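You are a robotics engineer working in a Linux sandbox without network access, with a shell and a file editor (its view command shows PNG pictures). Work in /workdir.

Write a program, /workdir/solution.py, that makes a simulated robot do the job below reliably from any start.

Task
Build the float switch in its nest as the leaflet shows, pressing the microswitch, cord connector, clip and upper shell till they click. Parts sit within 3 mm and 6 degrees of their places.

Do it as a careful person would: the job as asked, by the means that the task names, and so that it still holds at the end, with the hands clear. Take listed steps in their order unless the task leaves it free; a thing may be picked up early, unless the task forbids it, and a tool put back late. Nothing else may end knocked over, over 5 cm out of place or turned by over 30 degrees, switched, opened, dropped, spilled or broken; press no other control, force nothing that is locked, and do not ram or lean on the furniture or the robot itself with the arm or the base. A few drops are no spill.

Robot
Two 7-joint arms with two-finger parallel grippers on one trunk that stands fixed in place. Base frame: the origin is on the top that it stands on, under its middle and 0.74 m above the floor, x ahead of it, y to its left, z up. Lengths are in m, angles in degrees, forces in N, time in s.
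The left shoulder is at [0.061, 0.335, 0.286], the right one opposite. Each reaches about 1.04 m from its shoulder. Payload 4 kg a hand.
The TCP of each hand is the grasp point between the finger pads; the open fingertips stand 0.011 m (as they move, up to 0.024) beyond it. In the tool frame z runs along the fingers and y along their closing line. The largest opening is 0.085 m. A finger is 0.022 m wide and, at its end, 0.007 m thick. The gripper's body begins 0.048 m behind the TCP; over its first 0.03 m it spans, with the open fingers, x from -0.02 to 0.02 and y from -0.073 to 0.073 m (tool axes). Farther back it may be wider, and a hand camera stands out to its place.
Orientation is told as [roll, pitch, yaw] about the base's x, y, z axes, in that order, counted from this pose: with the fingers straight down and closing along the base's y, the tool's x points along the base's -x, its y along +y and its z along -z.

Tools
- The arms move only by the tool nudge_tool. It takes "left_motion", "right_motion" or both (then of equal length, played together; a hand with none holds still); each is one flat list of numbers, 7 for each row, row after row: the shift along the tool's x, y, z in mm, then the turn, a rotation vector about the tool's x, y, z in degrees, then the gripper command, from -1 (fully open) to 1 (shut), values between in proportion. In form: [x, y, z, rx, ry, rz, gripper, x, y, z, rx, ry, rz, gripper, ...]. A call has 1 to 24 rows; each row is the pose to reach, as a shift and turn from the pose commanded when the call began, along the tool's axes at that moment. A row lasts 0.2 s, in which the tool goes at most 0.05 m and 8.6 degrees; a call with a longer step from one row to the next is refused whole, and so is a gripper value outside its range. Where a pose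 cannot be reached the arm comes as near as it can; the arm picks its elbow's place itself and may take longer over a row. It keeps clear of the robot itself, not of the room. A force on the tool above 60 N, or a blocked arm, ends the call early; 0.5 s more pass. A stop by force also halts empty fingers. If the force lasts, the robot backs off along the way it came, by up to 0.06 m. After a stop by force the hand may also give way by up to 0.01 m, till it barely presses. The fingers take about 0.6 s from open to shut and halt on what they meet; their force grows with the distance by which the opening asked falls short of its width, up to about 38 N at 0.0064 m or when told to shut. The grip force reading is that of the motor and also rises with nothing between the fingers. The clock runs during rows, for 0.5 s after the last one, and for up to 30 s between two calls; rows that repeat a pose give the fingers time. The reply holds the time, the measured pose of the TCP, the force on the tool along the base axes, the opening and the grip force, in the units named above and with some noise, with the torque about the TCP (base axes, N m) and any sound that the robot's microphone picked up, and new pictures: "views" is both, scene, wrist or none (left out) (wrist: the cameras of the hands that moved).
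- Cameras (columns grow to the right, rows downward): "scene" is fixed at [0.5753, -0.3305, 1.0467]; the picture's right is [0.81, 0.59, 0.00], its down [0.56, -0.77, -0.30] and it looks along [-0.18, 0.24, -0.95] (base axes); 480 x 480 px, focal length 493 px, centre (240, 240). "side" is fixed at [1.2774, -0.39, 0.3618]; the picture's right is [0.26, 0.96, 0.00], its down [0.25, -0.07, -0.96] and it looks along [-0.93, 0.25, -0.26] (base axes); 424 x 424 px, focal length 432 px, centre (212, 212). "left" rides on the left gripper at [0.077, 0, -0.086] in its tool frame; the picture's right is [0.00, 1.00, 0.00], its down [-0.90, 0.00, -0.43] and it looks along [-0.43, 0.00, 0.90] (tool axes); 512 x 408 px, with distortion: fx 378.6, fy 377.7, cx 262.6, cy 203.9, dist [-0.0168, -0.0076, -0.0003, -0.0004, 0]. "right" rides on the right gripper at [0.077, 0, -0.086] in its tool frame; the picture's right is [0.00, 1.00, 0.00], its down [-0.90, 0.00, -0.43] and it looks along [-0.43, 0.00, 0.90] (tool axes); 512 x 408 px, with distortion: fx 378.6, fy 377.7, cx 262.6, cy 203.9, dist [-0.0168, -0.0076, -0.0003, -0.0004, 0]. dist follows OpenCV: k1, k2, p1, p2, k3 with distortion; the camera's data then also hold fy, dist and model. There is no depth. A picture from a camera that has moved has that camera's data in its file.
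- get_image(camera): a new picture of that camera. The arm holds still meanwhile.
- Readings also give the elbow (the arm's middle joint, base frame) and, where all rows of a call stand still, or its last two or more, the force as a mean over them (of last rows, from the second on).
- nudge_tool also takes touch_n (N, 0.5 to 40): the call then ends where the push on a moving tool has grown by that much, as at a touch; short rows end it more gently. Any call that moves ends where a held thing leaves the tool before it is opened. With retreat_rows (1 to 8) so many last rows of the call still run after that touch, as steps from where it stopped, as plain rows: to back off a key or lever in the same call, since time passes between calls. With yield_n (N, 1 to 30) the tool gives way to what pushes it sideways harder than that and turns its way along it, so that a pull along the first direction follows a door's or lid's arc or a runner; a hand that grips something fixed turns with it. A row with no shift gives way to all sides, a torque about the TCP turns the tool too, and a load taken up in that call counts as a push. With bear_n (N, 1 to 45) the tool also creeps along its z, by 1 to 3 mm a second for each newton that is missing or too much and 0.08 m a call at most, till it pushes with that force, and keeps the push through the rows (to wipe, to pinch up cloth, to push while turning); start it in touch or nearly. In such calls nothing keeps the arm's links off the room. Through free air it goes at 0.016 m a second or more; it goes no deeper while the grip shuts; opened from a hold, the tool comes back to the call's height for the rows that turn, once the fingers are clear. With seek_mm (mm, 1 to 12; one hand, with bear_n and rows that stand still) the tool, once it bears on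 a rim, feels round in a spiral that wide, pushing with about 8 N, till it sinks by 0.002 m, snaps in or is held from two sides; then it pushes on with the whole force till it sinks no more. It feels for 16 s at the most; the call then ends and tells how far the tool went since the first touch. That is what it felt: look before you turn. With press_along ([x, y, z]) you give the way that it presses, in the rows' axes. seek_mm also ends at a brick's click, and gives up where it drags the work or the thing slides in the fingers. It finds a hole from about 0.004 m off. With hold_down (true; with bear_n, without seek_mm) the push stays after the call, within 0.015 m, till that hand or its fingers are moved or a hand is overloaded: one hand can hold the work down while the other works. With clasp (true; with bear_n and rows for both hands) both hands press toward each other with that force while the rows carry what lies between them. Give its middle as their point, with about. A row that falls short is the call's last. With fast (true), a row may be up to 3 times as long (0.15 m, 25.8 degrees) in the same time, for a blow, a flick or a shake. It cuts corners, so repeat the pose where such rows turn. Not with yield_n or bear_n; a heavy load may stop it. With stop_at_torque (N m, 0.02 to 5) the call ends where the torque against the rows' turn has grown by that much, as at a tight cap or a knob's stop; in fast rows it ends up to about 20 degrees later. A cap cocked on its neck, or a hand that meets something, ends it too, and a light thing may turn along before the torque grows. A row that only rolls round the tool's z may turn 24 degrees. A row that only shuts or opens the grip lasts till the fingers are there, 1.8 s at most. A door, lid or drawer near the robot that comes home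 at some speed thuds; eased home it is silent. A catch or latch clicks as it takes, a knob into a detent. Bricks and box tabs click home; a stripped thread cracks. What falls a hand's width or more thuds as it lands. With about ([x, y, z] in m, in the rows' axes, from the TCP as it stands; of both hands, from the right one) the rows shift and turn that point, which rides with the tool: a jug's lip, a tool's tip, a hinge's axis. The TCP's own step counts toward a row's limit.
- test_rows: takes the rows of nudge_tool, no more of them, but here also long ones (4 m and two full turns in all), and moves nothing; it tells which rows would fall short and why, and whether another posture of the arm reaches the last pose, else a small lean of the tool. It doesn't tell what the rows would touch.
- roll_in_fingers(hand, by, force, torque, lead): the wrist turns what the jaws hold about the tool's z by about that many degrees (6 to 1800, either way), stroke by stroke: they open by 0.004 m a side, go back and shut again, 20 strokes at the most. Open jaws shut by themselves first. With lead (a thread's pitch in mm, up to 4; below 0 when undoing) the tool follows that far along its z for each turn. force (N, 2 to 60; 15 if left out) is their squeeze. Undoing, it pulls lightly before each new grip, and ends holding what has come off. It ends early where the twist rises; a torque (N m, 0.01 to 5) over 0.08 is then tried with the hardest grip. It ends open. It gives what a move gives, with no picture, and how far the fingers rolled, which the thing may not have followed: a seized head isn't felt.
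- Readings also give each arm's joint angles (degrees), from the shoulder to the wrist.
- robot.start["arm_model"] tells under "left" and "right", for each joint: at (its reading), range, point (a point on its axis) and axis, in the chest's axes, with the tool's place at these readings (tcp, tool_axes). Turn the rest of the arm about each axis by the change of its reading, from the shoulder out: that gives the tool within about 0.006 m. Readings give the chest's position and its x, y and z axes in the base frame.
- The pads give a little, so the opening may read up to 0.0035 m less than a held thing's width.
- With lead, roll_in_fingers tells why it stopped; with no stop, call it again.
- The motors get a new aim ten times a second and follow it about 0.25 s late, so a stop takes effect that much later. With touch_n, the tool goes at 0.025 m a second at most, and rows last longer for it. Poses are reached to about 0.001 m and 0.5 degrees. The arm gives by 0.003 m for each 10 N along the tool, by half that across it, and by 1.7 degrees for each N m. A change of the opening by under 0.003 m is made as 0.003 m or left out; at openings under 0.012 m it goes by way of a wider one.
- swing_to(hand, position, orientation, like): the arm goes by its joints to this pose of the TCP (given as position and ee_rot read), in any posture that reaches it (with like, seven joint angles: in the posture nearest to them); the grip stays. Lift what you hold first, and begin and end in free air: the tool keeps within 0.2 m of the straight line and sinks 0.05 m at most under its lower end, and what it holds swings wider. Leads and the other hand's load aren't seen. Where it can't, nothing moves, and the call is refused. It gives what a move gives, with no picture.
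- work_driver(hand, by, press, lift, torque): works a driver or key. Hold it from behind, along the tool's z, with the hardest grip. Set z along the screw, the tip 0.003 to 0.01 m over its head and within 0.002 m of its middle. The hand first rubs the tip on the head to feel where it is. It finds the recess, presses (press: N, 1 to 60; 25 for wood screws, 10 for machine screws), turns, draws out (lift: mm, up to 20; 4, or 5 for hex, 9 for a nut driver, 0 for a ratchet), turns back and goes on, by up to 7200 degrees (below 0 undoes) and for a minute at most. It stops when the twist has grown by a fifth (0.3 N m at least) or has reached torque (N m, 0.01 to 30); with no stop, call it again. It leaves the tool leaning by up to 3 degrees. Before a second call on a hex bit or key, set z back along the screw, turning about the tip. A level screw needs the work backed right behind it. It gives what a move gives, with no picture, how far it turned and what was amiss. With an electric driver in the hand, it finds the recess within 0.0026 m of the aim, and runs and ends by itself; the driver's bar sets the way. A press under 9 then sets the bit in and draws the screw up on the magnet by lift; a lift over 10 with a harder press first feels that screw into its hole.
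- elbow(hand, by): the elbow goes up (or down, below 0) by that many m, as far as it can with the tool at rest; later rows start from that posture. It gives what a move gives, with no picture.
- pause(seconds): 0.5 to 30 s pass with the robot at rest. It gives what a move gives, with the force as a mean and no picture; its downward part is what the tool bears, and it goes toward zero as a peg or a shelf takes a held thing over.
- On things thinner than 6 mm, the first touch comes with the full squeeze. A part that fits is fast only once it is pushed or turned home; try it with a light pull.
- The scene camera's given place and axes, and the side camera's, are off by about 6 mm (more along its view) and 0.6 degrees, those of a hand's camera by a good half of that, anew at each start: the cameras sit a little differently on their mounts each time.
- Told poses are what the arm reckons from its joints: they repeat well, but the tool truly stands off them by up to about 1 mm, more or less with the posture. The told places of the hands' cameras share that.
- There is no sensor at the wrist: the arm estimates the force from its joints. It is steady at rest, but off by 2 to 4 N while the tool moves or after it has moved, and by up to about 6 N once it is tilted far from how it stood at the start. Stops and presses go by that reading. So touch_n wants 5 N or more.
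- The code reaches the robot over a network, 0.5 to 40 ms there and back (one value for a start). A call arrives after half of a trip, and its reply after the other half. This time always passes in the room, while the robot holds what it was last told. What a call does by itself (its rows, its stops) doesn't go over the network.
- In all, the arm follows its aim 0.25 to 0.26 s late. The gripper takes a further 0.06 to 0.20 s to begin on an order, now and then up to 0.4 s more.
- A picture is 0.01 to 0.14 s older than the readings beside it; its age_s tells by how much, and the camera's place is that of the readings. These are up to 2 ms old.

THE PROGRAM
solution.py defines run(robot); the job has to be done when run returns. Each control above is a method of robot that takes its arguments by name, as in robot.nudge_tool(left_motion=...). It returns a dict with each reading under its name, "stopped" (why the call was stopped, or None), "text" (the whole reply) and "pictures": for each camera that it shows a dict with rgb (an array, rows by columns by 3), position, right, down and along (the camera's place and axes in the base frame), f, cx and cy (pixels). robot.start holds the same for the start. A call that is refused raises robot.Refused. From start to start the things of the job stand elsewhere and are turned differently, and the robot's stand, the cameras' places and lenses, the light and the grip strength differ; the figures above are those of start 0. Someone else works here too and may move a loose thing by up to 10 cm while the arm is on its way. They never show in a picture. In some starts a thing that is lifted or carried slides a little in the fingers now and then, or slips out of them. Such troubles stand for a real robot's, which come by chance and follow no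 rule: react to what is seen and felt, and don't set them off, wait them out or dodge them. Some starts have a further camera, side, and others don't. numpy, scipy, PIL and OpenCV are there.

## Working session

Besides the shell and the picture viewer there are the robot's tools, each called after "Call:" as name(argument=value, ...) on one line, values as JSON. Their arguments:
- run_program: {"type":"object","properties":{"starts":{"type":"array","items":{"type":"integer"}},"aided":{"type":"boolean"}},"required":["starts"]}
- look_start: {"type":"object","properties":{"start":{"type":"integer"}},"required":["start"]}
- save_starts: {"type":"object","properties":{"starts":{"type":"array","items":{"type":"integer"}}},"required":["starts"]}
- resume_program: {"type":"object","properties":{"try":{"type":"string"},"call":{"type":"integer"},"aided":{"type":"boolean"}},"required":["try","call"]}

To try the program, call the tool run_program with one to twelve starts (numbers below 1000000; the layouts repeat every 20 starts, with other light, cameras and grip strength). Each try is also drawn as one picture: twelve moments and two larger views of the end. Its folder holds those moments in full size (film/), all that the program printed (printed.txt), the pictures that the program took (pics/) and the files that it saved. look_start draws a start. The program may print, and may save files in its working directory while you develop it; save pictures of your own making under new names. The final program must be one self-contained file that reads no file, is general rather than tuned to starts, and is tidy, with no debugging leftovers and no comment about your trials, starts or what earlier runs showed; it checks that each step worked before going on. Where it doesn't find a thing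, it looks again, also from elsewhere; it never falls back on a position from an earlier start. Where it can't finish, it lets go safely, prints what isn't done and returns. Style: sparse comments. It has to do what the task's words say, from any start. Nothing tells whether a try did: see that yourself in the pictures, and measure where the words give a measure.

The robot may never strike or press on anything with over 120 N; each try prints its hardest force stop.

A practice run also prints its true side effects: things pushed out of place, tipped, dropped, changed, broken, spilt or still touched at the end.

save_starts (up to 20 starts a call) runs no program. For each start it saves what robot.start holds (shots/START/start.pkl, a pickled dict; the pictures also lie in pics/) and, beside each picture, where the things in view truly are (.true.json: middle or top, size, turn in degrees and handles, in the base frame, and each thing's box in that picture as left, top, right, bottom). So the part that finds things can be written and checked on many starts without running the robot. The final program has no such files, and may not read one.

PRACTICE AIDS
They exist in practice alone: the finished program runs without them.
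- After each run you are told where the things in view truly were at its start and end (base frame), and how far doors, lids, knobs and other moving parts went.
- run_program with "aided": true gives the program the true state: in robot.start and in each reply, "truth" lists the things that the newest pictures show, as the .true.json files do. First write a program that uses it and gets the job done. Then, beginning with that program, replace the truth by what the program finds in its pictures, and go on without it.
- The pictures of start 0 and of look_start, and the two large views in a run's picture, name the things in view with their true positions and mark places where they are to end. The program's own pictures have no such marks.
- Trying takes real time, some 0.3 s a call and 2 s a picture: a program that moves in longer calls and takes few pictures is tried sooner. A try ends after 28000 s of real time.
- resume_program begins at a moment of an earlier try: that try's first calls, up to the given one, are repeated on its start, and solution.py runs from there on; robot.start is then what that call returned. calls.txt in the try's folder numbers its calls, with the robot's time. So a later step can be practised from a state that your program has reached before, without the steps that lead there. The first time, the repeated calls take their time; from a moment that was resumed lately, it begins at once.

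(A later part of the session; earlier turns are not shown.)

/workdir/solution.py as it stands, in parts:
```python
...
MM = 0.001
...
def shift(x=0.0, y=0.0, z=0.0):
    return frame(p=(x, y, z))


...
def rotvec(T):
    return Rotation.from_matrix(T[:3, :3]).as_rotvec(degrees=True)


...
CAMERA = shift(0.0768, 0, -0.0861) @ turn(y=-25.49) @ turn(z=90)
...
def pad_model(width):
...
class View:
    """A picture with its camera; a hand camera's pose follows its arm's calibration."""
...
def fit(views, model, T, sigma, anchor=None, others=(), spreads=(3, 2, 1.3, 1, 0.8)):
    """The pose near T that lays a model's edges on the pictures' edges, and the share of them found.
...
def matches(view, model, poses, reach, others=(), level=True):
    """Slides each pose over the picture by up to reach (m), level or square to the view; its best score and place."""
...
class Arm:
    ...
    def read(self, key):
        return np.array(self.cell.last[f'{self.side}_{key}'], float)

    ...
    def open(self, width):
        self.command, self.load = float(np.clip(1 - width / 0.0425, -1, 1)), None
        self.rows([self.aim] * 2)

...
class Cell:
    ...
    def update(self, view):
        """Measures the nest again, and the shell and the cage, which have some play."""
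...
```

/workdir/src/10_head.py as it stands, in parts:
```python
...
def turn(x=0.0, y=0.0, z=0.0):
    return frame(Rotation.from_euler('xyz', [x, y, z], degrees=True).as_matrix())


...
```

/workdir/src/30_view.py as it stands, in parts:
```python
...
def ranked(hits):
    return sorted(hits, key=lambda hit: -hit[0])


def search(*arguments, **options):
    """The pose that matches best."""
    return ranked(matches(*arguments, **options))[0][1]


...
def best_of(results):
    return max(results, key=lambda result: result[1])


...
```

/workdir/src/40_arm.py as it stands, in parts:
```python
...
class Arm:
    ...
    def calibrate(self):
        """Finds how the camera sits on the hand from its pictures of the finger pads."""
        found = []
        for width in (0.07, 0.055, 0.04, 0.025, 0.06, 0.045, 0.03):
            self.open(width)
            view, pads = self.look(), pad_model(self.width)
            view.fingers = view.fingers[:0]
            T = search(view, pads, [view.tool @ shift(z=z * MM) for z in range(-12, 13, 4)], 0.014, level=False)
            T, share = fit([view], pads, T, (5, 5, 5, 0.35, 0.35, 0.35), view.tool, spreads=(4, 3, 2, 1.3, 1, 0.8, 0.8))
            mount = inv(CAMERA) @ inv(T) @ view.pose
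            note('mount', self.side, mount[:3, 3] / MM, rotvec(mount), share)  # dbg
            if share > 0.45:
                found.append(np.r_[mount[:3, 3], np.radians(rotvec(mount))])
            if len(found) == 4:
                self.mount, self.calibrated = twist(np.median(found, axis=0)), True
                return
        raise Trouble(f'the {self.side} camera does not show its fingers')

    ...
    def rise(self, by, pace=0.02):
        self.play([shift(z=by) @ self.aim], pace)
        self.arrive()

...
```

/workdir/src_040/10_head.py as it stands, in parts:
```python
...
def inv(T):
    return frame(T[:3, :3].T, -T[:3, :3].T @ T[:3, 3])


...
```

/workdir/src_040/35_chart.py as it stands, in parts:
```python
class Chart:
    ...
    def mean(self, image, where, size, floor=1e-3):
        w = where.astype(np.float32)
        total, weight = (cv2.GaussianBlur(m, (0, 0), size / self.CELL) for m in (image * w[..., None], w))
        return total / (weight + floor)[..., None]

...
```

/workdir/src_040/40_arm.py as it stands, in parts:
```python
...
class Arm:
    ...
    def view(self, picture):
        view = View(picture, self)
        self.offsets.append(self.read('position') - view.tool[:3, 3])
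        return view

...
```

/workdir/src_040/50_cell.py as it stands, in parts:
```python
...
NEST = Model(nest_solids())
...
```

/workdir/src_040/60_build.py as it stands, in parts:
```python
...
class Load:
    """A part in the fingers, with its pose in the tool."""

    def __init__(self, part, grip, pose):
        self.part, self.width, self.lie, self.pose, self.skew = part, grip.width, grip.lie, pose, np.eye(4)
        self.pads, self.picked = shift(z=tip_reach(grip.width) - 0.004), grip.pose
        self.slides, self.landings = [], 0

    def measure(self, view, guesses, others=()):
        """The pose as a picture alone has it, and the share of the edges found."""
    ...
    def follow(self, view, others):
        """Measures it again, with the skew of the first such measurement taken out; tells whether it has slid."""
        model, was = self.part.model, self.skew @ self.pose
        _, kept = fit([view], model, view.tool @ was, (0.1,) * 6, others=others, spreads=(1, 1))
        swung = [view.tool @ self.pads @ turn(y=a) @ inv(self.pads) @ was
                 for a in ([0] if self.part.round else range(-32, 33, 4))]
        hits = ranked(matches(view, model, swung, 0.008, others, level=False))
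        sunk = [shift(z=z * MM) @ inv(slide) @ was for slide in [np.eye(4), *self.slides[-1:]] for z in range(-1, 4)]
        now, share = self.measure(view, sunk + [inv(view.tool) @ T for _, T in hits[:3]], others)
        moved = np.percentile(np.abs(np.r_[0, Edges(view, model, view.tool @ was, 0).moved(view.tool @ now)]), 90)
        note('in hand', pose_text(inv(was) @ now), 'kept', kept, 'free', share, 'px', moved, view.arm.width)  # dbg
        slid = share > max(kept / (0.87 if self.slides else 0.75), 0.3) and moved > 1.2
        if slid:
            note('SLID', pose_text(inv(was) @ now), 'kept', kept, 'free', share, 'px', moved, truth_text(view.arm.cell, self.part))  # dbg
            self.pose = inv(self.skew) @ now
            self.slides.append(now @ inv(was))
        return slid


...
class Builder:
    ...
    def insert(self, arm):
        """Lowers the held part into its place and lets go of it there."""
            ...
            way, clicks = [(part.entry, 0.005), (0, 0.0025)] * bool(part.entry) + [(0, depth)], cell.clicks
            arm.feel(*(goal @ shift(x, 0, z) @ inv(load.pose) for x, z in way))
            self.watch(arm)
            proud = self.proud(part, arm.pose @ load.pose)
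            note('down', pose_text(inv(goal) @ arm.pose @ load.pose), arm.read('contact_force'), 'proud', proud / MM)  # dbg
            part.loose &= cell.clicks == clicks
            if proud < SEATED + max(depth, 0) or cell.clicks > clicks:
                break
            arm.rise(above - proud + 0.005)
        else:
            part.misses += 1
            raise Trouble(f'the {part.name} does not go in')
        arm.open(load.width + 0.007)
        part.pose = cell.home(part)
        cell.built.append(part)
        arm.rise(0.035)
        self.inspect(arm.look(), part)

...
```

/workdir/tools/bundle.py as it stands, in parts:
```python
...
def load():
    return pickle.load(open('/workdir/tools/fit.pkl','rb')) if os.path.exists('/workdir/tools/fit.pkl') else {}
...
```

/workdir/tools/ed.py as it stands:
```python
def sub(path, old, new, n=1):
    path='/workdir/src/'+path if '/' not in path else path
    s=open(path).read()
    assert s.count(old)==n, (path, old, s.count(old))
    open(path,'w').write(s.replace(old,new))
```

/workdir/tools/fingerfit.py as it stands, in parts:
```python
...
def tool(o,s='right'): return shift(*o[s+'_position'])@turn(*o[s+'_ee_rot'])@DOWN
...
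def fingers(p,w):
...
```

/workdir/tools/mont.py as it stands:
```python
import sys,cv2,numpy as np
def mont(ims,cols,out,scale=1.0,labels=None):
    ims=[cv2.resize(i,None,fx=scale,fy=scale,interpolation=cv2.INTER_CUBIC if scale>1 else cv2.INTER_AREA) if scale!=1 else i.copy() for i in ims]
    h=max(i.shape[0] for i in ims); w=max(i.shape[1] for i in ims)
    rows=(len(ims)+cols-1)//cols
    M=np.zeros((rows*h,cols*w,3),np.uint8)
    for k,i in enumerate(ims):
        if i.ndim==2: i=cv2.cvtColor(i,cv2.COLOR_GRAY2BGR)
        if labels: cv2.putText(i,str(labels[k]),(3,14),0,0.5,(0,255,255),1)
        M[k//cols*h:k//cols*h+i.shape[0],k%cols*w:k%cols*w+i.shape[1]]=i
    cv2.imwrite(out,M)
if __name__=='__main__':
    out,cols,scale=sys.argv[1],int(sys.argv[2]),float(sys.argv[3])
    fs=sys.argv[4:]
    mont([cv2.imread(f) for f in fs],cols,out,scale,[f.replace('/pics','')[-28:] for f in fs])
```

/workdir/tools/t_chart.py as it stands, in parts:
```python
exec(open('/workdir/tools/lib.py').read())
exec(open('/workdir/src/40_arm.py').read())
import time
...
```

```bash
cd /workdir; cat > tools/cal_extract.py <<'EOF'
import glob,pickle,numpy as np
W=(0.07,0.055,0.04,0.025,0.06,0.045,0.03); out=[]
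seen=set()
for d in sorted(glob.glob('runs/030_*')+glob.glob('runs/03[6-9]_*')+glob.glob('runs/040_*'),reverse=True):
    st=d.split('start')[1]
    if st in seen: continue
    seen.add(st)
    try: start,log=pickle.load(open(d+'/log.pkl','rb'))
    except Exception as e: continue
    for side in ('left','right'):
        def is_open(l,w):
            m=l[1].get(side+'_motion') if l[0]=='nudge_tool' else None
            return m is not None and len(m)==14 and abs(m[6]-(1-w/0.0425))<1e-6
        for i in range(len(log)-8):
            if is_open(log[i],W[0]) and is_open(log[i+2],W[1]):
                shots=[]
                for k,w in enumerate(W):
                    if i+2*k+1<len(log) and is_open(log[i+2*k],w) and log[i+2*k+1][0]=='get_image':
                        shots.append((log[i+2*k][2][side+'_width'],log[i+2*k+1][2]['pictures'][side]))
                    else: break
                out.append((d[5:],side,shots)); break
pickle.dump(out,open('/tmp/cal.pkl','wb')); print(len(out))
EOF
python3 tools/cal_extract.py; cat > tools/t_cal.py <<'EOF'
import sys,pickle,types,time
import numpy as np
ns={}; exec(open('solution.py').read(),ns)
globals().update({k:v for k,v in ns.items() if not k.startswith('__')})
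data=pickle.load(open('/tmp/cal.pkl','rb'))
def mk(w,p):
    v=View(p,types.SimpleNamespace(width=w,mount=np.eye(4),stray=np.eye(4))); v.fingers=v.fingers[:0]; return v,pad_model(w)
def vec(v,T):
    m=inv(CAMERA)@inv(T)@v.pose; return np.r_[m[:3,3]*1000,rotvec(m)]
if __name__=='__main__':
  for name,side,shots in data:
    if not any(a in name+side for a in sys.argv[1:]): continue
    print(name,side)
    for w,p in shots:
        v,pads=mk(w,p)
        for s,T in matches(v,pads,[v.tool@shift(z=z*MM) for z in range(-16,17,4)],0.014,level=False):
            T2,share=fit([v],pads,T,(5,5,5,.35,.35,.35),v.tool,spreads=(4,3,2,1.3,1,.8,.8))
            print('   %.3f'%w,'%.1f'%s,vec(v,T)[:3].round(1),'->',vec(v,T2).round(1),round(share,2))
        print()
EOF
python3 tools/t_cal.py start98right
```

```text
134
040_start98 right
   0.070 5.9 [-1.   3.6 14.4] -> [-1.4  3.1 14.9 -0.3  0.1  0.1] 0.82
   0.070 3.9 [-1.3  6.2 10.8] -> [-1.4  5.2 10.7 -0.2  0.1  0.1] 0.44
   0.070 3.5 [1.3 3.  7.2] -> [ 1.   2.5  7.6 -0.2  0.  -0. ] 0.36
   0.070 3.1 [ 5.  -0.9  3.6] -> [ 4.8 -0.8  3.7 -0.1  0.1  0.1] 0.14
   0.070 2.5 [ 6.6 -2.   0. ] -> [ 6.1 -1.2  0.  -0.1  0.1  0.1] 0.15
   0.070 2.1 [ 8.9 -4.2 -3.6] -> [ 9.1 -3.5 -3.2 -0.  -0.   0.2] 0.19
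   0.070 2.0 [11.  -6.4 -7.2] -> [10.5 -7.  -7.6 -0.1  0.1  0. ] 0.18
   0.070 1.8 [ 13.3  -8.4 -10.8] -> [ 12.8  -8.4 -11.9  -0.   -0.   -0.1] 0.13
   0.070 1.5 [ 14.6  -9.1 -14.4] -> [ 14.5  -8.  -14.2  -0.1   0.    0.1] 0.12

   0.055 6.3 [-1.3  4.5 14.4] -> [-1.4  3.3 15.  -0.2  0.1  0.1] 0.8
   0.055 4.4 [-1.3  6.4 10.8] -> [-1.4  5.  11.6 -0.1  0.1  0.1] 0.45
   0.055 4.4 [1.1 2.1 7.2] -> [ 0.9  1.2  8.3 -0.2  0.1 -0.1] 0.32
   0.055 3.4 [1.4 2.9 3.6] -> [ 1.2  2.9  5.1 -0.   0.   0.2] 0.32
   0.055 3.2 [ 4.7 -1.5  0. ] -> [ 4.2 -1.9  0.  -0.2  0.1  0.2] 0.28
   0.055 2.5 [13.1 -3.8 -3.6] -> [12.9 -4.7 -5.  -0.1  0.1 -0. ] 0.18
   0.055 2.7 [14.8 -5.1 -7.2] -> [14.8 -5.4 -7.9  0.  -0.1 -0.2] 0.14
   0.055 2.7 [ 16.2  -6.2 -10.8] -> [ 16.2  -6.4 -10.8   0.   -0.   -0. ] 0.14
   0.055 2.6 [ 16.7  -5.2 -14.4] -> [ 16.7  -5.1 -15.1  -0.   -0.   -0. ] 0.15

   0.040 7.0 [-1.3  4.5 14.4] -> [-1.3  3.2 14.9 -0.3  0.1  0.1] 0.78
   0.040 5.8 [-1.4  6.3 10.8] -> [-1.4  5.4 10.8 -0.1  0.1  0.1] 0.53
   0.040 4.3 [0.8 1.7 7.2] -> [ 1.1  0.4  5.8 -0.2  0.   0.2] 0.34
   0.040 4.5 [0.9 2.4 3.6] -> [ 1.3  2.3  2.2 -0.  -0.1  0. ] 0.28
   0.040 4.3 [ 1.2  2.4 -0. ] -> [ 1.1  2.8  1.2 -0.   0.   0.3] 0.34
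   0.040 3.6 [-6.2  1.1 -3.6] -> [-6.   1.3 -2.7 -0.  -0.  -0. ] 0.13
   0.040 3.3 [-4.8  7.  -7.2] -> [-4.6  6.7 -7.  -0.  -0.  -0. ] 0.11
   0.040 3.3 [ -9.9  -5.1 -10.8] -> [-10.1  -4.5 -10.   -0.   -0.1  -0.1] 0.21
   0.040 3.6 [ -9.9  20.5 -14.4] -> [ -9.9  21.3 -12.9  -0.   -0.1   0. ] 0.17

   0.025 8.3 [-1.3  4.6 14.4] -> [-1.4  3.3 15.2 -0.2  0.1  0.1] 0.79
   0.025 7.4 [-1.1  6.8 10.8] -> [-1.3  6.5  9.  -0.1  0.   0.1] 0.5
   0.025 7.6 [-1.4  8.   7.2] -> [-1.3  7.3  7.5 -0.   0.   0.1] 0.47
   0.025 6.3 [-1.2 10.4  3.6] -> [-1.3  9.5  3.  -0.   0.   0.1] 0.37
   0.025 6.2 [ 1.2  1.5 -0. ] -> [ 1.3  0.9 -0.4  0.1 -0.1 -0.2] 0.23
   0.025 5.8 [-1.3 15.6 -3.6] -> [-1.7 14.6 -4.6  0.   0.2  0.1] 0.21
   0.025 5.9 [ 1.   2.5 -7.2] -> [ 0.9  3.1 -6.9 -0.   0.1  0.4] 0.35
   0.025 6.5 [  1.   21.9 -10.8] -> [  1.1  21.9 -11.5   0.   -0.   -0.1] 0.24
   0.025 6.9 [  0.3  24.1 -14.4] -> [  0.7  24.4 -15.3  -0.   -0.1  -0.1] 0.3

   0.060 6.3 [-1.   3.3 14.4] -> [-1.4  3.1 14.6 -0.3  0.1  0.1] 0.8
   0.060 4.3 [-1.3  6.  10.8] -> [-1.5  4.5 11.9 -0.2  0.1  0. ] 0.53
   0.060 4.0 [0.8 2.6 7.2] -> [ 1.   2.2  6.6 -0.2 -0.1 -0.2] 0.24
   0.060 3.1 [ 3.7 -0.3  3.6] -> [ 3.5 -1.   2.8 -0.2  0.   0.2] 0.26
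   0.060 3.3 [ 5.3 -1.8  0. ] -> [ 4.7 -2.  -0.1 -0.2  0.1  0.2] 0.27
   0.060 2.4 [ 7.  -3.1 -3.6] -> [ 7.1 -3.  -3.5 -0.1  0.1  0.2] 0.14
   0.060 2.4 [ 8.7 -5.  -7.2] -> [ 8.8 -4.2 -6.6 -0.1  0.   0.2] 0.18
   0.060 2.3 [ 16.1  -4.8 -10.8] -> [ 16.   -5.9 -11.9  -0.1   0.2   0.2] 0.21
   0.060 1.8 [-16.2  -9.1 -14.4] -> [-16.4  -8.7 -15.5   0.    0.    0. ] 0.06

   0.045 6.7 [-1.3  4.4 14.4] -> [-1.4  3.3 15.3 -0.2  0.1  0.1] 0.77
   0.045 5.2 [-1.4  6.3 10.8] -> [-1.5  5.2 11.6 -0.1  0.1  0.1] 0.52
   0.045 4.9 [0.8 1.9 7.2] -> [ 1.   0.8  7.1 -0.2  0.1  0. ] 0.34
   0.045 4.4 [1.2 2.7 3.6] -> [ 1.2  2.7  3.3 -0.1  0.   0.2] 0.32
   0.045 3.4 [ 3.6 -1.2  0. ] -> [ 3.4 -1.8 -0.6 -0.2  0.1  0.2] 0.27
   0.045 2.9 [-8.7 -3.2 -3.6] -> [-9.  -3.  -3.8 -0.  -0.  -0. ] 0.17
   0.045 3.1 [-9.9 -4.9 -7.2] -> [-9.8 -4.5 -6.6 -0.  -0.  -0.1] 0.1
   0.045 3.1 [  7.2  -4.7 -10.8] -> [  7.3  -5.2 -11.2  -0.   -0.    0. ] 0.07
   0.045 3.1 [ 14.9  -4.7 -14.4] -> [ 14.8  -4.3 -14.6  -0.    0.    0. ] 0.18
```

```bash
cd /workdir; cat > tools/t_cal2.py <<'EOF'
import sys
sys.path.insert(0,'tools')
from t_cal import *
Z=[]
t0=time.time()
for name,side,shots in data:
    R=[]
    for w,p in shots[:4]:
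        v,pads=mk(w,p)
        hits=ranked(matches(v,pads,[v.tool@shift(z=z*MM) for z in range(-27,28,3)],0.016,level=False))
        T,share=best_of(fit([v],pads,T,(5,5,5,.35,.35,.35),v.tool,spreads=(4,3,2,1.3,1,.8,.8)) for _,T in hits[:3])
        R.append(np.r_[vec(v,T),share])
    R=np.array(R); Z.append(np.median(R,0))
    if R[:,6].min()<0.62 or np.ptp(R[:,:3],axis=0).max()>1.2 or np.abs(R[:,:3]).max()>9: print(name,side,np.median(R[:,:3],0).round(1),'ptp',np.ptp(R[:,:3],axis=0).round(1),R[:,6].round(2),flush=True)
Z=np.array(Z); print(Z.mean(0).round(2),Z.std(0).round(2),np.abs(Z).max(0).round(1),(time.time()-t0)/len(Z))
EOF
python3 tools/t_cal2.py
```

```text
040_start98 right [-1.4  3.2 15. ] ptp [0.1 0.2 0.3] [0.82 0.8  0.78 0.79]
040_start105 right [ 0.6 -2.1 -0. ] ptp [0.4 0.3 0.9] [0.56 0.57 0.57 0.6 ]
038_start75 right [ 4.5  1.2 -2.4] ptp [0.1 0.2 0.6] [0.61 0.61 0.63 0.64]
036_start51 right [-1.3 -0.   7.7] ptp [0.1 0.4 0.5] [0.64 0.63 0.62 0.64]
036_start33 left [ 3.1 -0.7 -3.4] ptp [0.2 0.5 1.2] [0.72 0.67 0.71 0.67]
[ 0.18  0.34  0.38  0.02  0.04 -0.02  0.75] [2.06 2.04 4.19 0.12 0.17 0.18 0.05] [ 5.5  5.1 15.   0.3  0.4  0.5  0.8] 0.5462087179297832
```

```bash
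cd /workdir; cat > /tmp/e.py <<'EOF'
exec(open('tools/ed.py').read())
f='src/40_arm.py'
sub(f,'''            T = search(view, pads, [view.tool @ shift(z=z * MM) for z in range(-12, 13, 4)], 0.014, level=False)
            T, share = fit([view], pads, T, (5, 5, 5, 0.35, 0.35, 0.35), view.tool, spreads=(4, 3, 2, 1.3, 1, 0.8, 0.8))
''','''            hits = matches(view, pads, [view.tool @ shift(z=z * MM) for z in range(-27, 28, 3)], 0.016, level=False)
            T, share = best_of(fit([view], pads, T, (5, 5, 5, 0.35, 0.35, 0.35), view.tool,
                                   spreads=(4, 3, 2, 1.3, 1, 0.8, 0.8)) for _, T in ranked(hits)[:3])
''')
f='src/60_build.py'
sub(f,"self.slides, self.landings = [], 0","self.slide, self.proof, self.landings = np.eye(4), 1.33, 0")
sub(f,"for slide in [np.eye(4), *self.slides[-1:]] for z in range(-1, 4)]","for slide in (np.eye(4), self.slide) for z in range(-1, 4)]")
sub(f,"slid = share > max(kept / (0.87 if self.slides else 0.75), 0.3) and moved > 1.2","slid = share > max(self.proof * kept, 0.3) and moved > 1.2")
sub(f,'''            self.pose = inv(self.skew) @ now
            self.slides.append(now @ inv(was))
''','''            self.pose, self.slide, self.proof = inv(self.skew) @ now, now @ inv(was), min(self.proof, 1.15)
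''')
sub(f,'''    """A part in the fingers, with its pose in the tool."""''','''    """A part in the fingers, with its pose in the tool; another pose has to fit proof times better to be believed."""''')
sub(f,'''            arm.rise(above - proud + 0.005)
''','''            load.proof = 1.1
            arm.rise(above - proud + 0.005)
''')
EOF
python3 /tmp/e.py; python3 tools/build.py;  awk 'length>120 && !/# dbg/' src/*.py; grep -n "search(" src/*.py | cut -c1-140; sed -n 12,45p src/60_build.py
```

```text
1953 lines
src/30_view.py:204:def search(*arguments, **options):
src/50_cell.py:203:            T = search(view, NEST, [self.nest @ turn(z=way + a) for a in range(-6, 7, 2)], 0.03)

class Load:
    """A part in the fingers, with its pose in the tool; another pose has to fit proof times better to be believed."""

    def __init__(self, part, grip, pose):
        self.part, self.width, self.lie, self.pose, self.skew = part, grip.width, grip.lie, pose, np.eye(4)
        self.pads, self.picked = shift(z=tip_reach(grip.width) - 0.004), grip.pose
        self.slide, self.proof, self.landings = np.eye(4), 1.33, 0

    def measure(self, view, guesses, others=()):
        """The pose as a picture alone has it, and the share of the edges found."""
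        sigma = (2, 0.3, 2, 0.3, 0.1 if self.part.round else 5, 0.7)
        pads = view.tool @ self.pads
        T, share = best_of(fit([view], self.part.model, view.tool @ T, sigma, pads, others) for T in guesses)
        return inv(view.tool) @ T, share

    def follow(self, view, others):
        """Measures it again, with the skew of the first such measurement taken out; tells whether it has slid."""
        model, was = self.part.model, self.skew @ self.pose
        _, kept = fit([view], model, view.tool @ was, (0.1,) * 6, others=others, spreads=(1, 1))
        swung = [view.tool @ self.pads @ turn(y=a) @ inv(self.pads) @ was
                 for a in ([0] if self.part.round else range(-32, 33, 4))]
        hits = ranked(matches(view, model, swung, 0.008, others, level=False))
        sunk = [shift(z=z * MM) @ inv(slide) @ was for slide in (np.eye(4), self.slide) for z in range(-1, 4)]
        now, share = self.measure(view, sunk + [inv(view.tool) @ T for _, T in hits[:3]], others)
        moved = np.percentile(np.abs(np.r_[0, Edges(view, model, view.tool @ was, 0).moved(view.tool @ now)]), 90)
        note('in hand', pose_text(inv(was) @ now), 'kept', kept, 'free', share, 'px', moved, view.arm.width)  # dbg
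        slid = share > max(self.proof * kept, 0.3) and moved > 1.2
        if slid:
            note('SLID', pose_text(inv(was) @ now), 'kept', kept, 'free', share, 'px', moved, truth_text(view.arm.cell, self.part))  # dbg
            self.pose, self.slide, self.proof = inv(self.skew) @ now, now @ inv(was), min(self.proof, 1.15)
        return slid
```

```bash
cd /workdir; ls tools; for f in tools/t_slid*.py; do echo "## $f"; head -40 $f; done | cut -c1-200 | head -120
```

```text
base.py
build.py
bundle.py
cal_extract.py
cases.py
cellstub.py
collect.py
crop.py
dbg.py
drift.py
drift2.py
ed.py
fingerfit.py
fit.pkl
fit2.pkl
kin.py
lib.py
mkset.py
mont.py
nests.pkl
off.py
pfit.py
refit.py
rep.py
replay.py
shapes.py
show.py
stat_built.py
t_aim.py
t_c33.py
t_cage.py
t_cal.py
t_cal2.py
t_chart.py
t_dir.py
t_flip.py
t_hover.py
t_leaf.py
t_leaf2.py
t_leaf3.py
t_low.py
t_off.py
t_off2.py
t_offs.py
t_orth.py
t_reg.py
t_rest.py
t_scene.py
t_sits.py
t_slid.py
t_slid2.py
t_slid3.py
t_slid4.py
t_slid5.py
t_spots.py
t_survey.py
t_upd.py
t_upper.py
tl.py
x1.py
x_drop.py
x_flip.py
x_mid.py
x_press.py
x_side.py
## tools/t_slid.py
# records every Load.follow call of a run for offline study
import sys,pickle,copy,glob
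sys.path.insert(0,'/workdir/tools')
from replay import replay
import numpy as np
for run in sys.argv[1:]:
    rec=[]
    def hook(ns):
        old=ns['Load'].follow
        def f(self,view,others):
            r=view.arm.cell.robot
            item=dict(part=self.part.name,i=len(r.log)-1,pic=r.log[-1][2]['pictures'][view.arm.side],width=view.arm.width,mount=view.arm.mount,side=view.arm.side,
                      pose=self.pose.copy(),skew=self.skew.copy(),pads=self.pads.copy(),others=np.vstack(others),prev=r.log[-2][0],load=id(self))
            item['slid']=old(self,view,others); item['after']=self.pose.copy(); rec.append(item)
            return item['slid']
        ns['Load'].follow=f
    replay(run,hook)
    pickle.dump(rec,open('/workdir/view/follow_%s.pkl'%run,'wb')); print(run,len(rec))
## tools/t_slid2.py
exec(open('/workdir/tools/off.py').read())
rec=[r for r in pickle.load(open('/workdir/view/follow_037_start67.pkl','rb')) if r['part']=='cord connector']
P=PARTS['cord connector']; ims=[]
ref=rec[0]['skew']@rec[0]['pose']
for k in (0,1,2,3,7):
    r=rec[k]; v=mkview(r); res=[]
    for dz in (-3,-2,-1,0,1,2,3):
      for a in (-4,0,4):
        G=ref@shift(0,0,dz*MM)@turn(y=a)
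        T,s=fit([v],P.model,v.tool@G,(2,.3,2,.3,5,.7),v.tool@r['pads'],[r['others']])
        res.append((s,inv(v.tool)@T))
    res.sort(key=lambda t:-t[0]); print(k,r['i'])
    seen=[]
    for s,T in res:
        D=inv(ref)@T
        if all(np.linalg.norm((D-E)[:3,3])>0.0006 for E in seen): seen.append(D); print('    %.2f'%s,pose_text(D))
    ims+=[draw(v,[(P.model,v.tool@T)],half=60,scale=4,others=[r['others']]) for T in (ref,res[0][1],r['skew']@r['after'])]
sheet(ims[:12],n=3,size=400)
## tools/t_slid3.py
exec(open('/workdir/tools/off.py').read())
def study(r):
    v=mkview(r); P=PARTS[r['part']]; others=[r['others']]
    L=Load.__new__(Load); L.part,L.pads,L.skew,L.pose=P,r['pads'],r['skew'],r['pose']
    was=L.skew@L.pose
    _,kept=fit([v],P.model,v.tool@was,(0.1,)*6,others=others,spreads=(1,1))
    swung=[v.tool@L.pads@turn(y=a)@inv(L.pads)@was for a in ([0] if P.round else range(-32,33,4))]
    guess=search(v,P.model,swung,0.008,others,level=False)
    G={'was':was,'search':inv(v.tool)@guess}
    for z in (1,2,3,4): G['z%d'%z]=shift(z=z*MM)@was
    for z in (1.5,3): G['z%.1f'%z]=shift(z=z*MM)@was
    out={}
    E=Edges(v,P.model,v.tool@was,0)
    for k,T in G.items():
        now,share=L.measure(v,[T],others)
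        out[k]=(share,np.percentile(np.abs(np.r_[0,E.moved(v.tool@now)]),90),inv(was)@now)
    return kept,out
for f in sys.argv[1:]:
    rec=pickle.load(open(f,'rb'))
    res=[(r['part'],r['i'],r['prev'],r['slid'],*study(r)) for r in rec]
    pickle.dump(res,open(f.replace('follow_','fres_'),'wb'))
## tools/t_slid4.py
exec(open('/workdir/tools/off.py').read())
keys=sys.argv[1].split(',')
n=0
for f in sorted(glob.glob('view/fres_*.pkl')):
    for part,i,prev,slid,kept,out in pickle.load(open(f,'rb')):
        n+=1
        def dec(ks):
            k=max(ks,key=lambda k:out[k][0]); s,m,D=out[k]
            return (s>max(kept/0.75,0.3) and m>1.2),k,s,m,D
        a=dec(['was','search']); b=dec(keys)
        d=inv(a[4])@b[4]
        differs=np.linalg.norm(d[:3,3])>0.0005 or np.linalg.norm(rotvec(d))>1
        if a[0]!=b[0] or (a[0] and differs) or (not b[0] and b[2]>kept+0.13 and np.linalg.norm(b[4][:3,3])>0.0008):
            print(f[10:-4],part[:9],i,prev[:5],'kept %.2f'%kept,'| old',a[0]*1,'%.2f %.1f'%a[2:4],pose_text(a[4]),'| new',b[0]*1,b[1],'%.2f %.1f'%b[2:4],pose_text(b[4]) if differs else '=')
print(n)
## tools/t_slid5.py
exec(open('/workdir/tools/off.py').read())
VERBOSE=False
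for f in sys.argv[1:]:
    rec=pickle.load(open(f,'rb')); out=[]
    for key,grp in itertools.groupby(rec,key=lambda r:(r['load'],r['part'],r['skew'].tobytes())):
        grp=list(grp); r=grp[0]; P=PARTS[r['part']]
        L=Load.__new__(Load); L.part,L.pads,L.skew,L.pose,L.slides=P,r['pads'],r['skew'],r['pose'],[]
        ref=r['pose']; lines=[]; diff=False
        for r in grp:
            if len(P.turns)>1 and abs(heading(inv(L.pose)@r['pose']))>90:
                L.pose=L.pose@turn(z=180); ref=ref@turn(z=180)
            v=mkview(r); s=L.follow(v,[r['others']])
            k=fit([v],P.model,v.tool@L.skew@L.pose,(0.1,)*6,others=[r['others']],spreads=(1,1))[1]
            k0=fit([v],P.model,v.tool@L.skew@r['after'],(0.1,)*6,others=[r['others']],spreads=(1,1))[1]
            d=inv(L.pose)@r['after']
            diff|=np.linalg.norm(d[:3,3])>0.0005 or np.linalg.norm(rotvec(d))>1
            if s or r['slid']: lines.append('   %d %s old %d %.2f %s new %d %.2f %s'%(r['i'],r['prev'][:5],r['slid'],k0,pose_text(inv(ref)@r['after']),s,k,pose_text(inv(ref)@L.pose)))
        if diff: out+= ['%s %s (%d looks)'%(f[12:-4],P.name,len(grp))]+lines
    if out: print('\n'.join(out))
```

```bash
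cd /workdir; cat tools/off.py | head -60; ls view/follow_*.pkl | wc -l; ls view/follow_*.pkl | head -50 | tr '\n' ' '; grep -h -c "SLID" runs/03[6-9]*/notes.txt runs/040*/notes.txt | paste -sd+ | bc; for d in runs/03[6-9]* runs/040*; do awk -v d=$(basename $d) '/=====/{p=($0~/steel ball/)} p&&/^SLID/{print d,$0}' $d/notes.txt; done | cut -c1-130
```

```text
# offline harness for the astray cases of a run
import sys,pickle,glob,time,os
sys.path.insert(0,'/workdir/tools')
from mont import mont
src=''.join(open(f).read() for f in sorted(glob.glob('/workdir/src/*.py')))
exec(compile(src,'src','exec'))
exec('def draw'+open('/workdir/tools/lib.py').read().split('def draw')[1])
np.set_printoptions(precision=3,suppress=True,linewidth=170)
def note(*a): print('     ',*[round(float(x),3) if isinstance(x,(float,np.floating)) else x for x in a]) if VERBOSE else None
VERBOSE=True
def pose_text(T): return '(%.1f %.1f %.1f | %.1f %.1f %.1f)' % (*T[:3, 3] * 1000, *Rotation.from_matrix(T[:3, :3]).as_euler('xyz', degrees=True))
def truth_world(p): return ''
def truth_text(c,p): return ''
def trace(*a): pass
class Rob:
    class Refused(Exception): pass
def rundir(n): return glob.glob('/workdir/runs/%s*'%n)[0]
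def setup(start,log,case):
    r=Rob(); r.start=start; r.log=[]; b=Builder(r); cell=b.cell
    cell.nest,cell.leaflet=case['nest'],case['leaflet']
    for p in cell.parts: p.pose,p.spot=case['parts'][p.name]
    cell.built=[p for n in case['built'] for p in cell.parts if p.name==n]
    arm=next(a for a in cell.arms if a.side==case['side']); arm.mount=case['mount']
    def view(i):
        cell.last=next(o for _,_,o in log[i::-1] if 'left_width' in o)
        return View(log[i][2]['pictures'][arm.side],arm)
    second=view(case['second']); first=view(case['first'])
    cell.look_at=lambda *a,**k: second
    return b,cell,next(p for p in cell.parts if p.name==case['part']),first,second
def cases(n):
    d=rundir(n); start,log=pickle.load(open(d+'/log.pkl','rb'))
    for c in pickle.load(open(d+'/cases.pkl','rb')): yield c,setup(start,log,c)
def sheet(ims,path='/workdir/view/a.png',n=4,size=300):
    ims=[cv2.resize(i,(size,size),interpolation=cv2.INTER_AREA) for i in ims]
    while len(ims)%n: ims.append(np.zeros((size,size,3),np.uint8))
    cv2.imwrite(path,np.vstack([np.hstack(ims[i:i+n]) for i in range(0,len(ims),n)]))
class FakeArm:
    def __init__(s,p): s.width,s.mount,s.side,s.stray,s.cell=p['width'],p['mount'],p['side'],np.eye(4),None
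def mkview(p): return View(p['pic'],FakeArm(p))
def dataset(name): return pickle.load(open('/workdir/view/set_%s.pkl'%name.replace(' ','_'),'rb'))
PARTS={p.name:p for p in leaflet_parts()}
36
view/follow_036_start33.pkl view/follow_036_start40.pkl view/follow_036_start45.pkl view/follow_036_start46.pkl view/follow_036_start48.pkl view/follow_036_start49.pkl view/follow_036_start50.pkl view/follow_036_start51.pkl view/follow_036_start52.pkl view/follow_036_start53.pkl view/follow_036_start54.pkl view/follow_036_start55.pkl view/follow_037_start57.pkl view/follow_037_start58.pkl view/follow_037_start59.pkl view/follow_037_start60.pkl view/follow_037_start61.pkl view/follow_037_start62.pkl view/follow_037_start63.pkl view/follow_037_start64.pkl view/follow_037_start65.pkl view/follow_037_start66.pkl view/follow_037_start67.pkl view/follow_037_start68.pkl view/follow_038_start62.pkl view/follow_038_start67.pkl view/follow_038_start69.pkl view/follow_038_start70.pkl view/follow_038_start71.pkl view/follow_038_start72.pkl view/follow_038_start73.pkl view/follow_038_start74.pkl view/follow_038_start75.pkl view/follow_038_start77.pkl view/follow_038_start78.pkl view/follow_038_start79.pkl 036_start54 SLID (-0.7 -0.3 0.5 | -0.0 -0.0 0.0) kept 0.297 free 0.431 px 2.62 
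039_start86 SLID (-2.2 0.2 0.5 | -0.0 -0.0 -0.0) kept 0.18 free 0.41 px 6.237 
039_start86 SLID (-0.1 -0.2 -2.7 | -0.0 0.0 0.1) kept 0.351 free 0.425 px 4.752 
040_start85 SLID (0.4 0.0 -3.5 | 0.0 -0.0 -0.0) kept 0.169 free 0.309 px 5.59 
040_start85 SLID (-0.4 0.8 0.7 | 0.0 0.0 0.0) kept 0.405 free 0.469 px 3.308 
040_start85 SLID (1.6 -0.8 1.3 | 0.0 -0.0 -0.0) kept 0.352 free 0.454 px 3.276 
040_start97 SLID (-1.2 0.4 -1.0 | -0.0 -0.0 0.0) kept 0.258 free 0.433 px 1.958 
040_start97 SLID (1.6 -0.4 1.3 | 0.0 0.0 0.0) kept 0.332 free 0.459 px 2.243 bash: bc: command not found
```

```bash
cd /workdir; cat > /tmp/e.py <<'EOF'
exec(open('tools/ed.py').read())
f='src/60_build.py'
sub(f,'''        hits = ranked(matches(view, model, swung, 0.008, others, level=False))
''','''        hits = [inv(view.tool) @ T for _, T in ranked(matches(view, model, swung, 0.008, others, level=False))[:3]]
''')
sub(f,"sunk + [inv(view.tool) @ T for _, T in hits[:3]], others)","sunk + [shift(y=(was - T)[1, 3]) @ T for T in hits], others)")
sub('src/30_view.py','''def search(*arguments, **options):
    """The pose that matches best."""
    return ranked(matches(*arguments, **options))[0][1]


''','')
sub('src/50_cell.py',"T = search(view, NEST, [self.nest @ turn(z=way + a) for a in range(-6, 7, 2)], 0.03)","_, T = ranked(matches(view, NEST, [self.nest @ turn(z=way + a) for a in range(-6, 7, 2)], 0.03))[0]")
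EOF
python3 /tmp/e.py; python3 tools/build.py;  awk 'length>120 && !/# dbg/' src/*.py
sed -i 's/L.pose,L.slides=P,r\[.pads.\],r\[.skew.\],r\[.pose.\],\[\]/L.pose,L.slide,L.proof=P,r["pads"],r["skew"],r["pose"],np.eye(4),1.33/' tools/t_slid5.py; grep -n "L.slide" tools/t_slid5.py
python3 tools/t_slid.py 040_start85 040_start97 039_start86 > /dev/null 2>&1
(python3 tools/t_slid5.py view/follow_04*.pkl view/follow_039*.pkl view/follow_038*.pkl > /tmp/a.txt 2>&1 &
python3 tools/t_slid5.py view/follow_036*.pkl > /tmp/b.txt 2>&1; wait); cat /tmp/a.txt /tmp/b.txt | cut -c1-170
```

```text
1948 lines
7:        L=Load.__new__(Load); L.part,L.pads,L.skew,L.pose,L.slide,L.proof=P,r["pads"],r["skew"],r["pose"],np.eye(4),1.33
Still running in the background as job /tmp/bash_jobs.1000/a6aea61ea5aa (pid 11763).
```

```bash
cd /workdir; ls; cat /tmp/bash_jobs.1000/a6aea61ea5aa/rc 2>/dev/null; echo; tail -n 30 /tmp/a.txt; echo ----; tail -n 30 /tmp/b.txt; ps aux | grep python | head
```

```text
pics
runs
shots
solution.py
src
src_009
src_014
src_020
src_022
src_025
src_030
src_036
src_037
src_038
src_039
src_040
start0
tools
view

----
agent    11806  0.0  0.0   4320  2620 ?        S    05:34   0:00 grep python
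```

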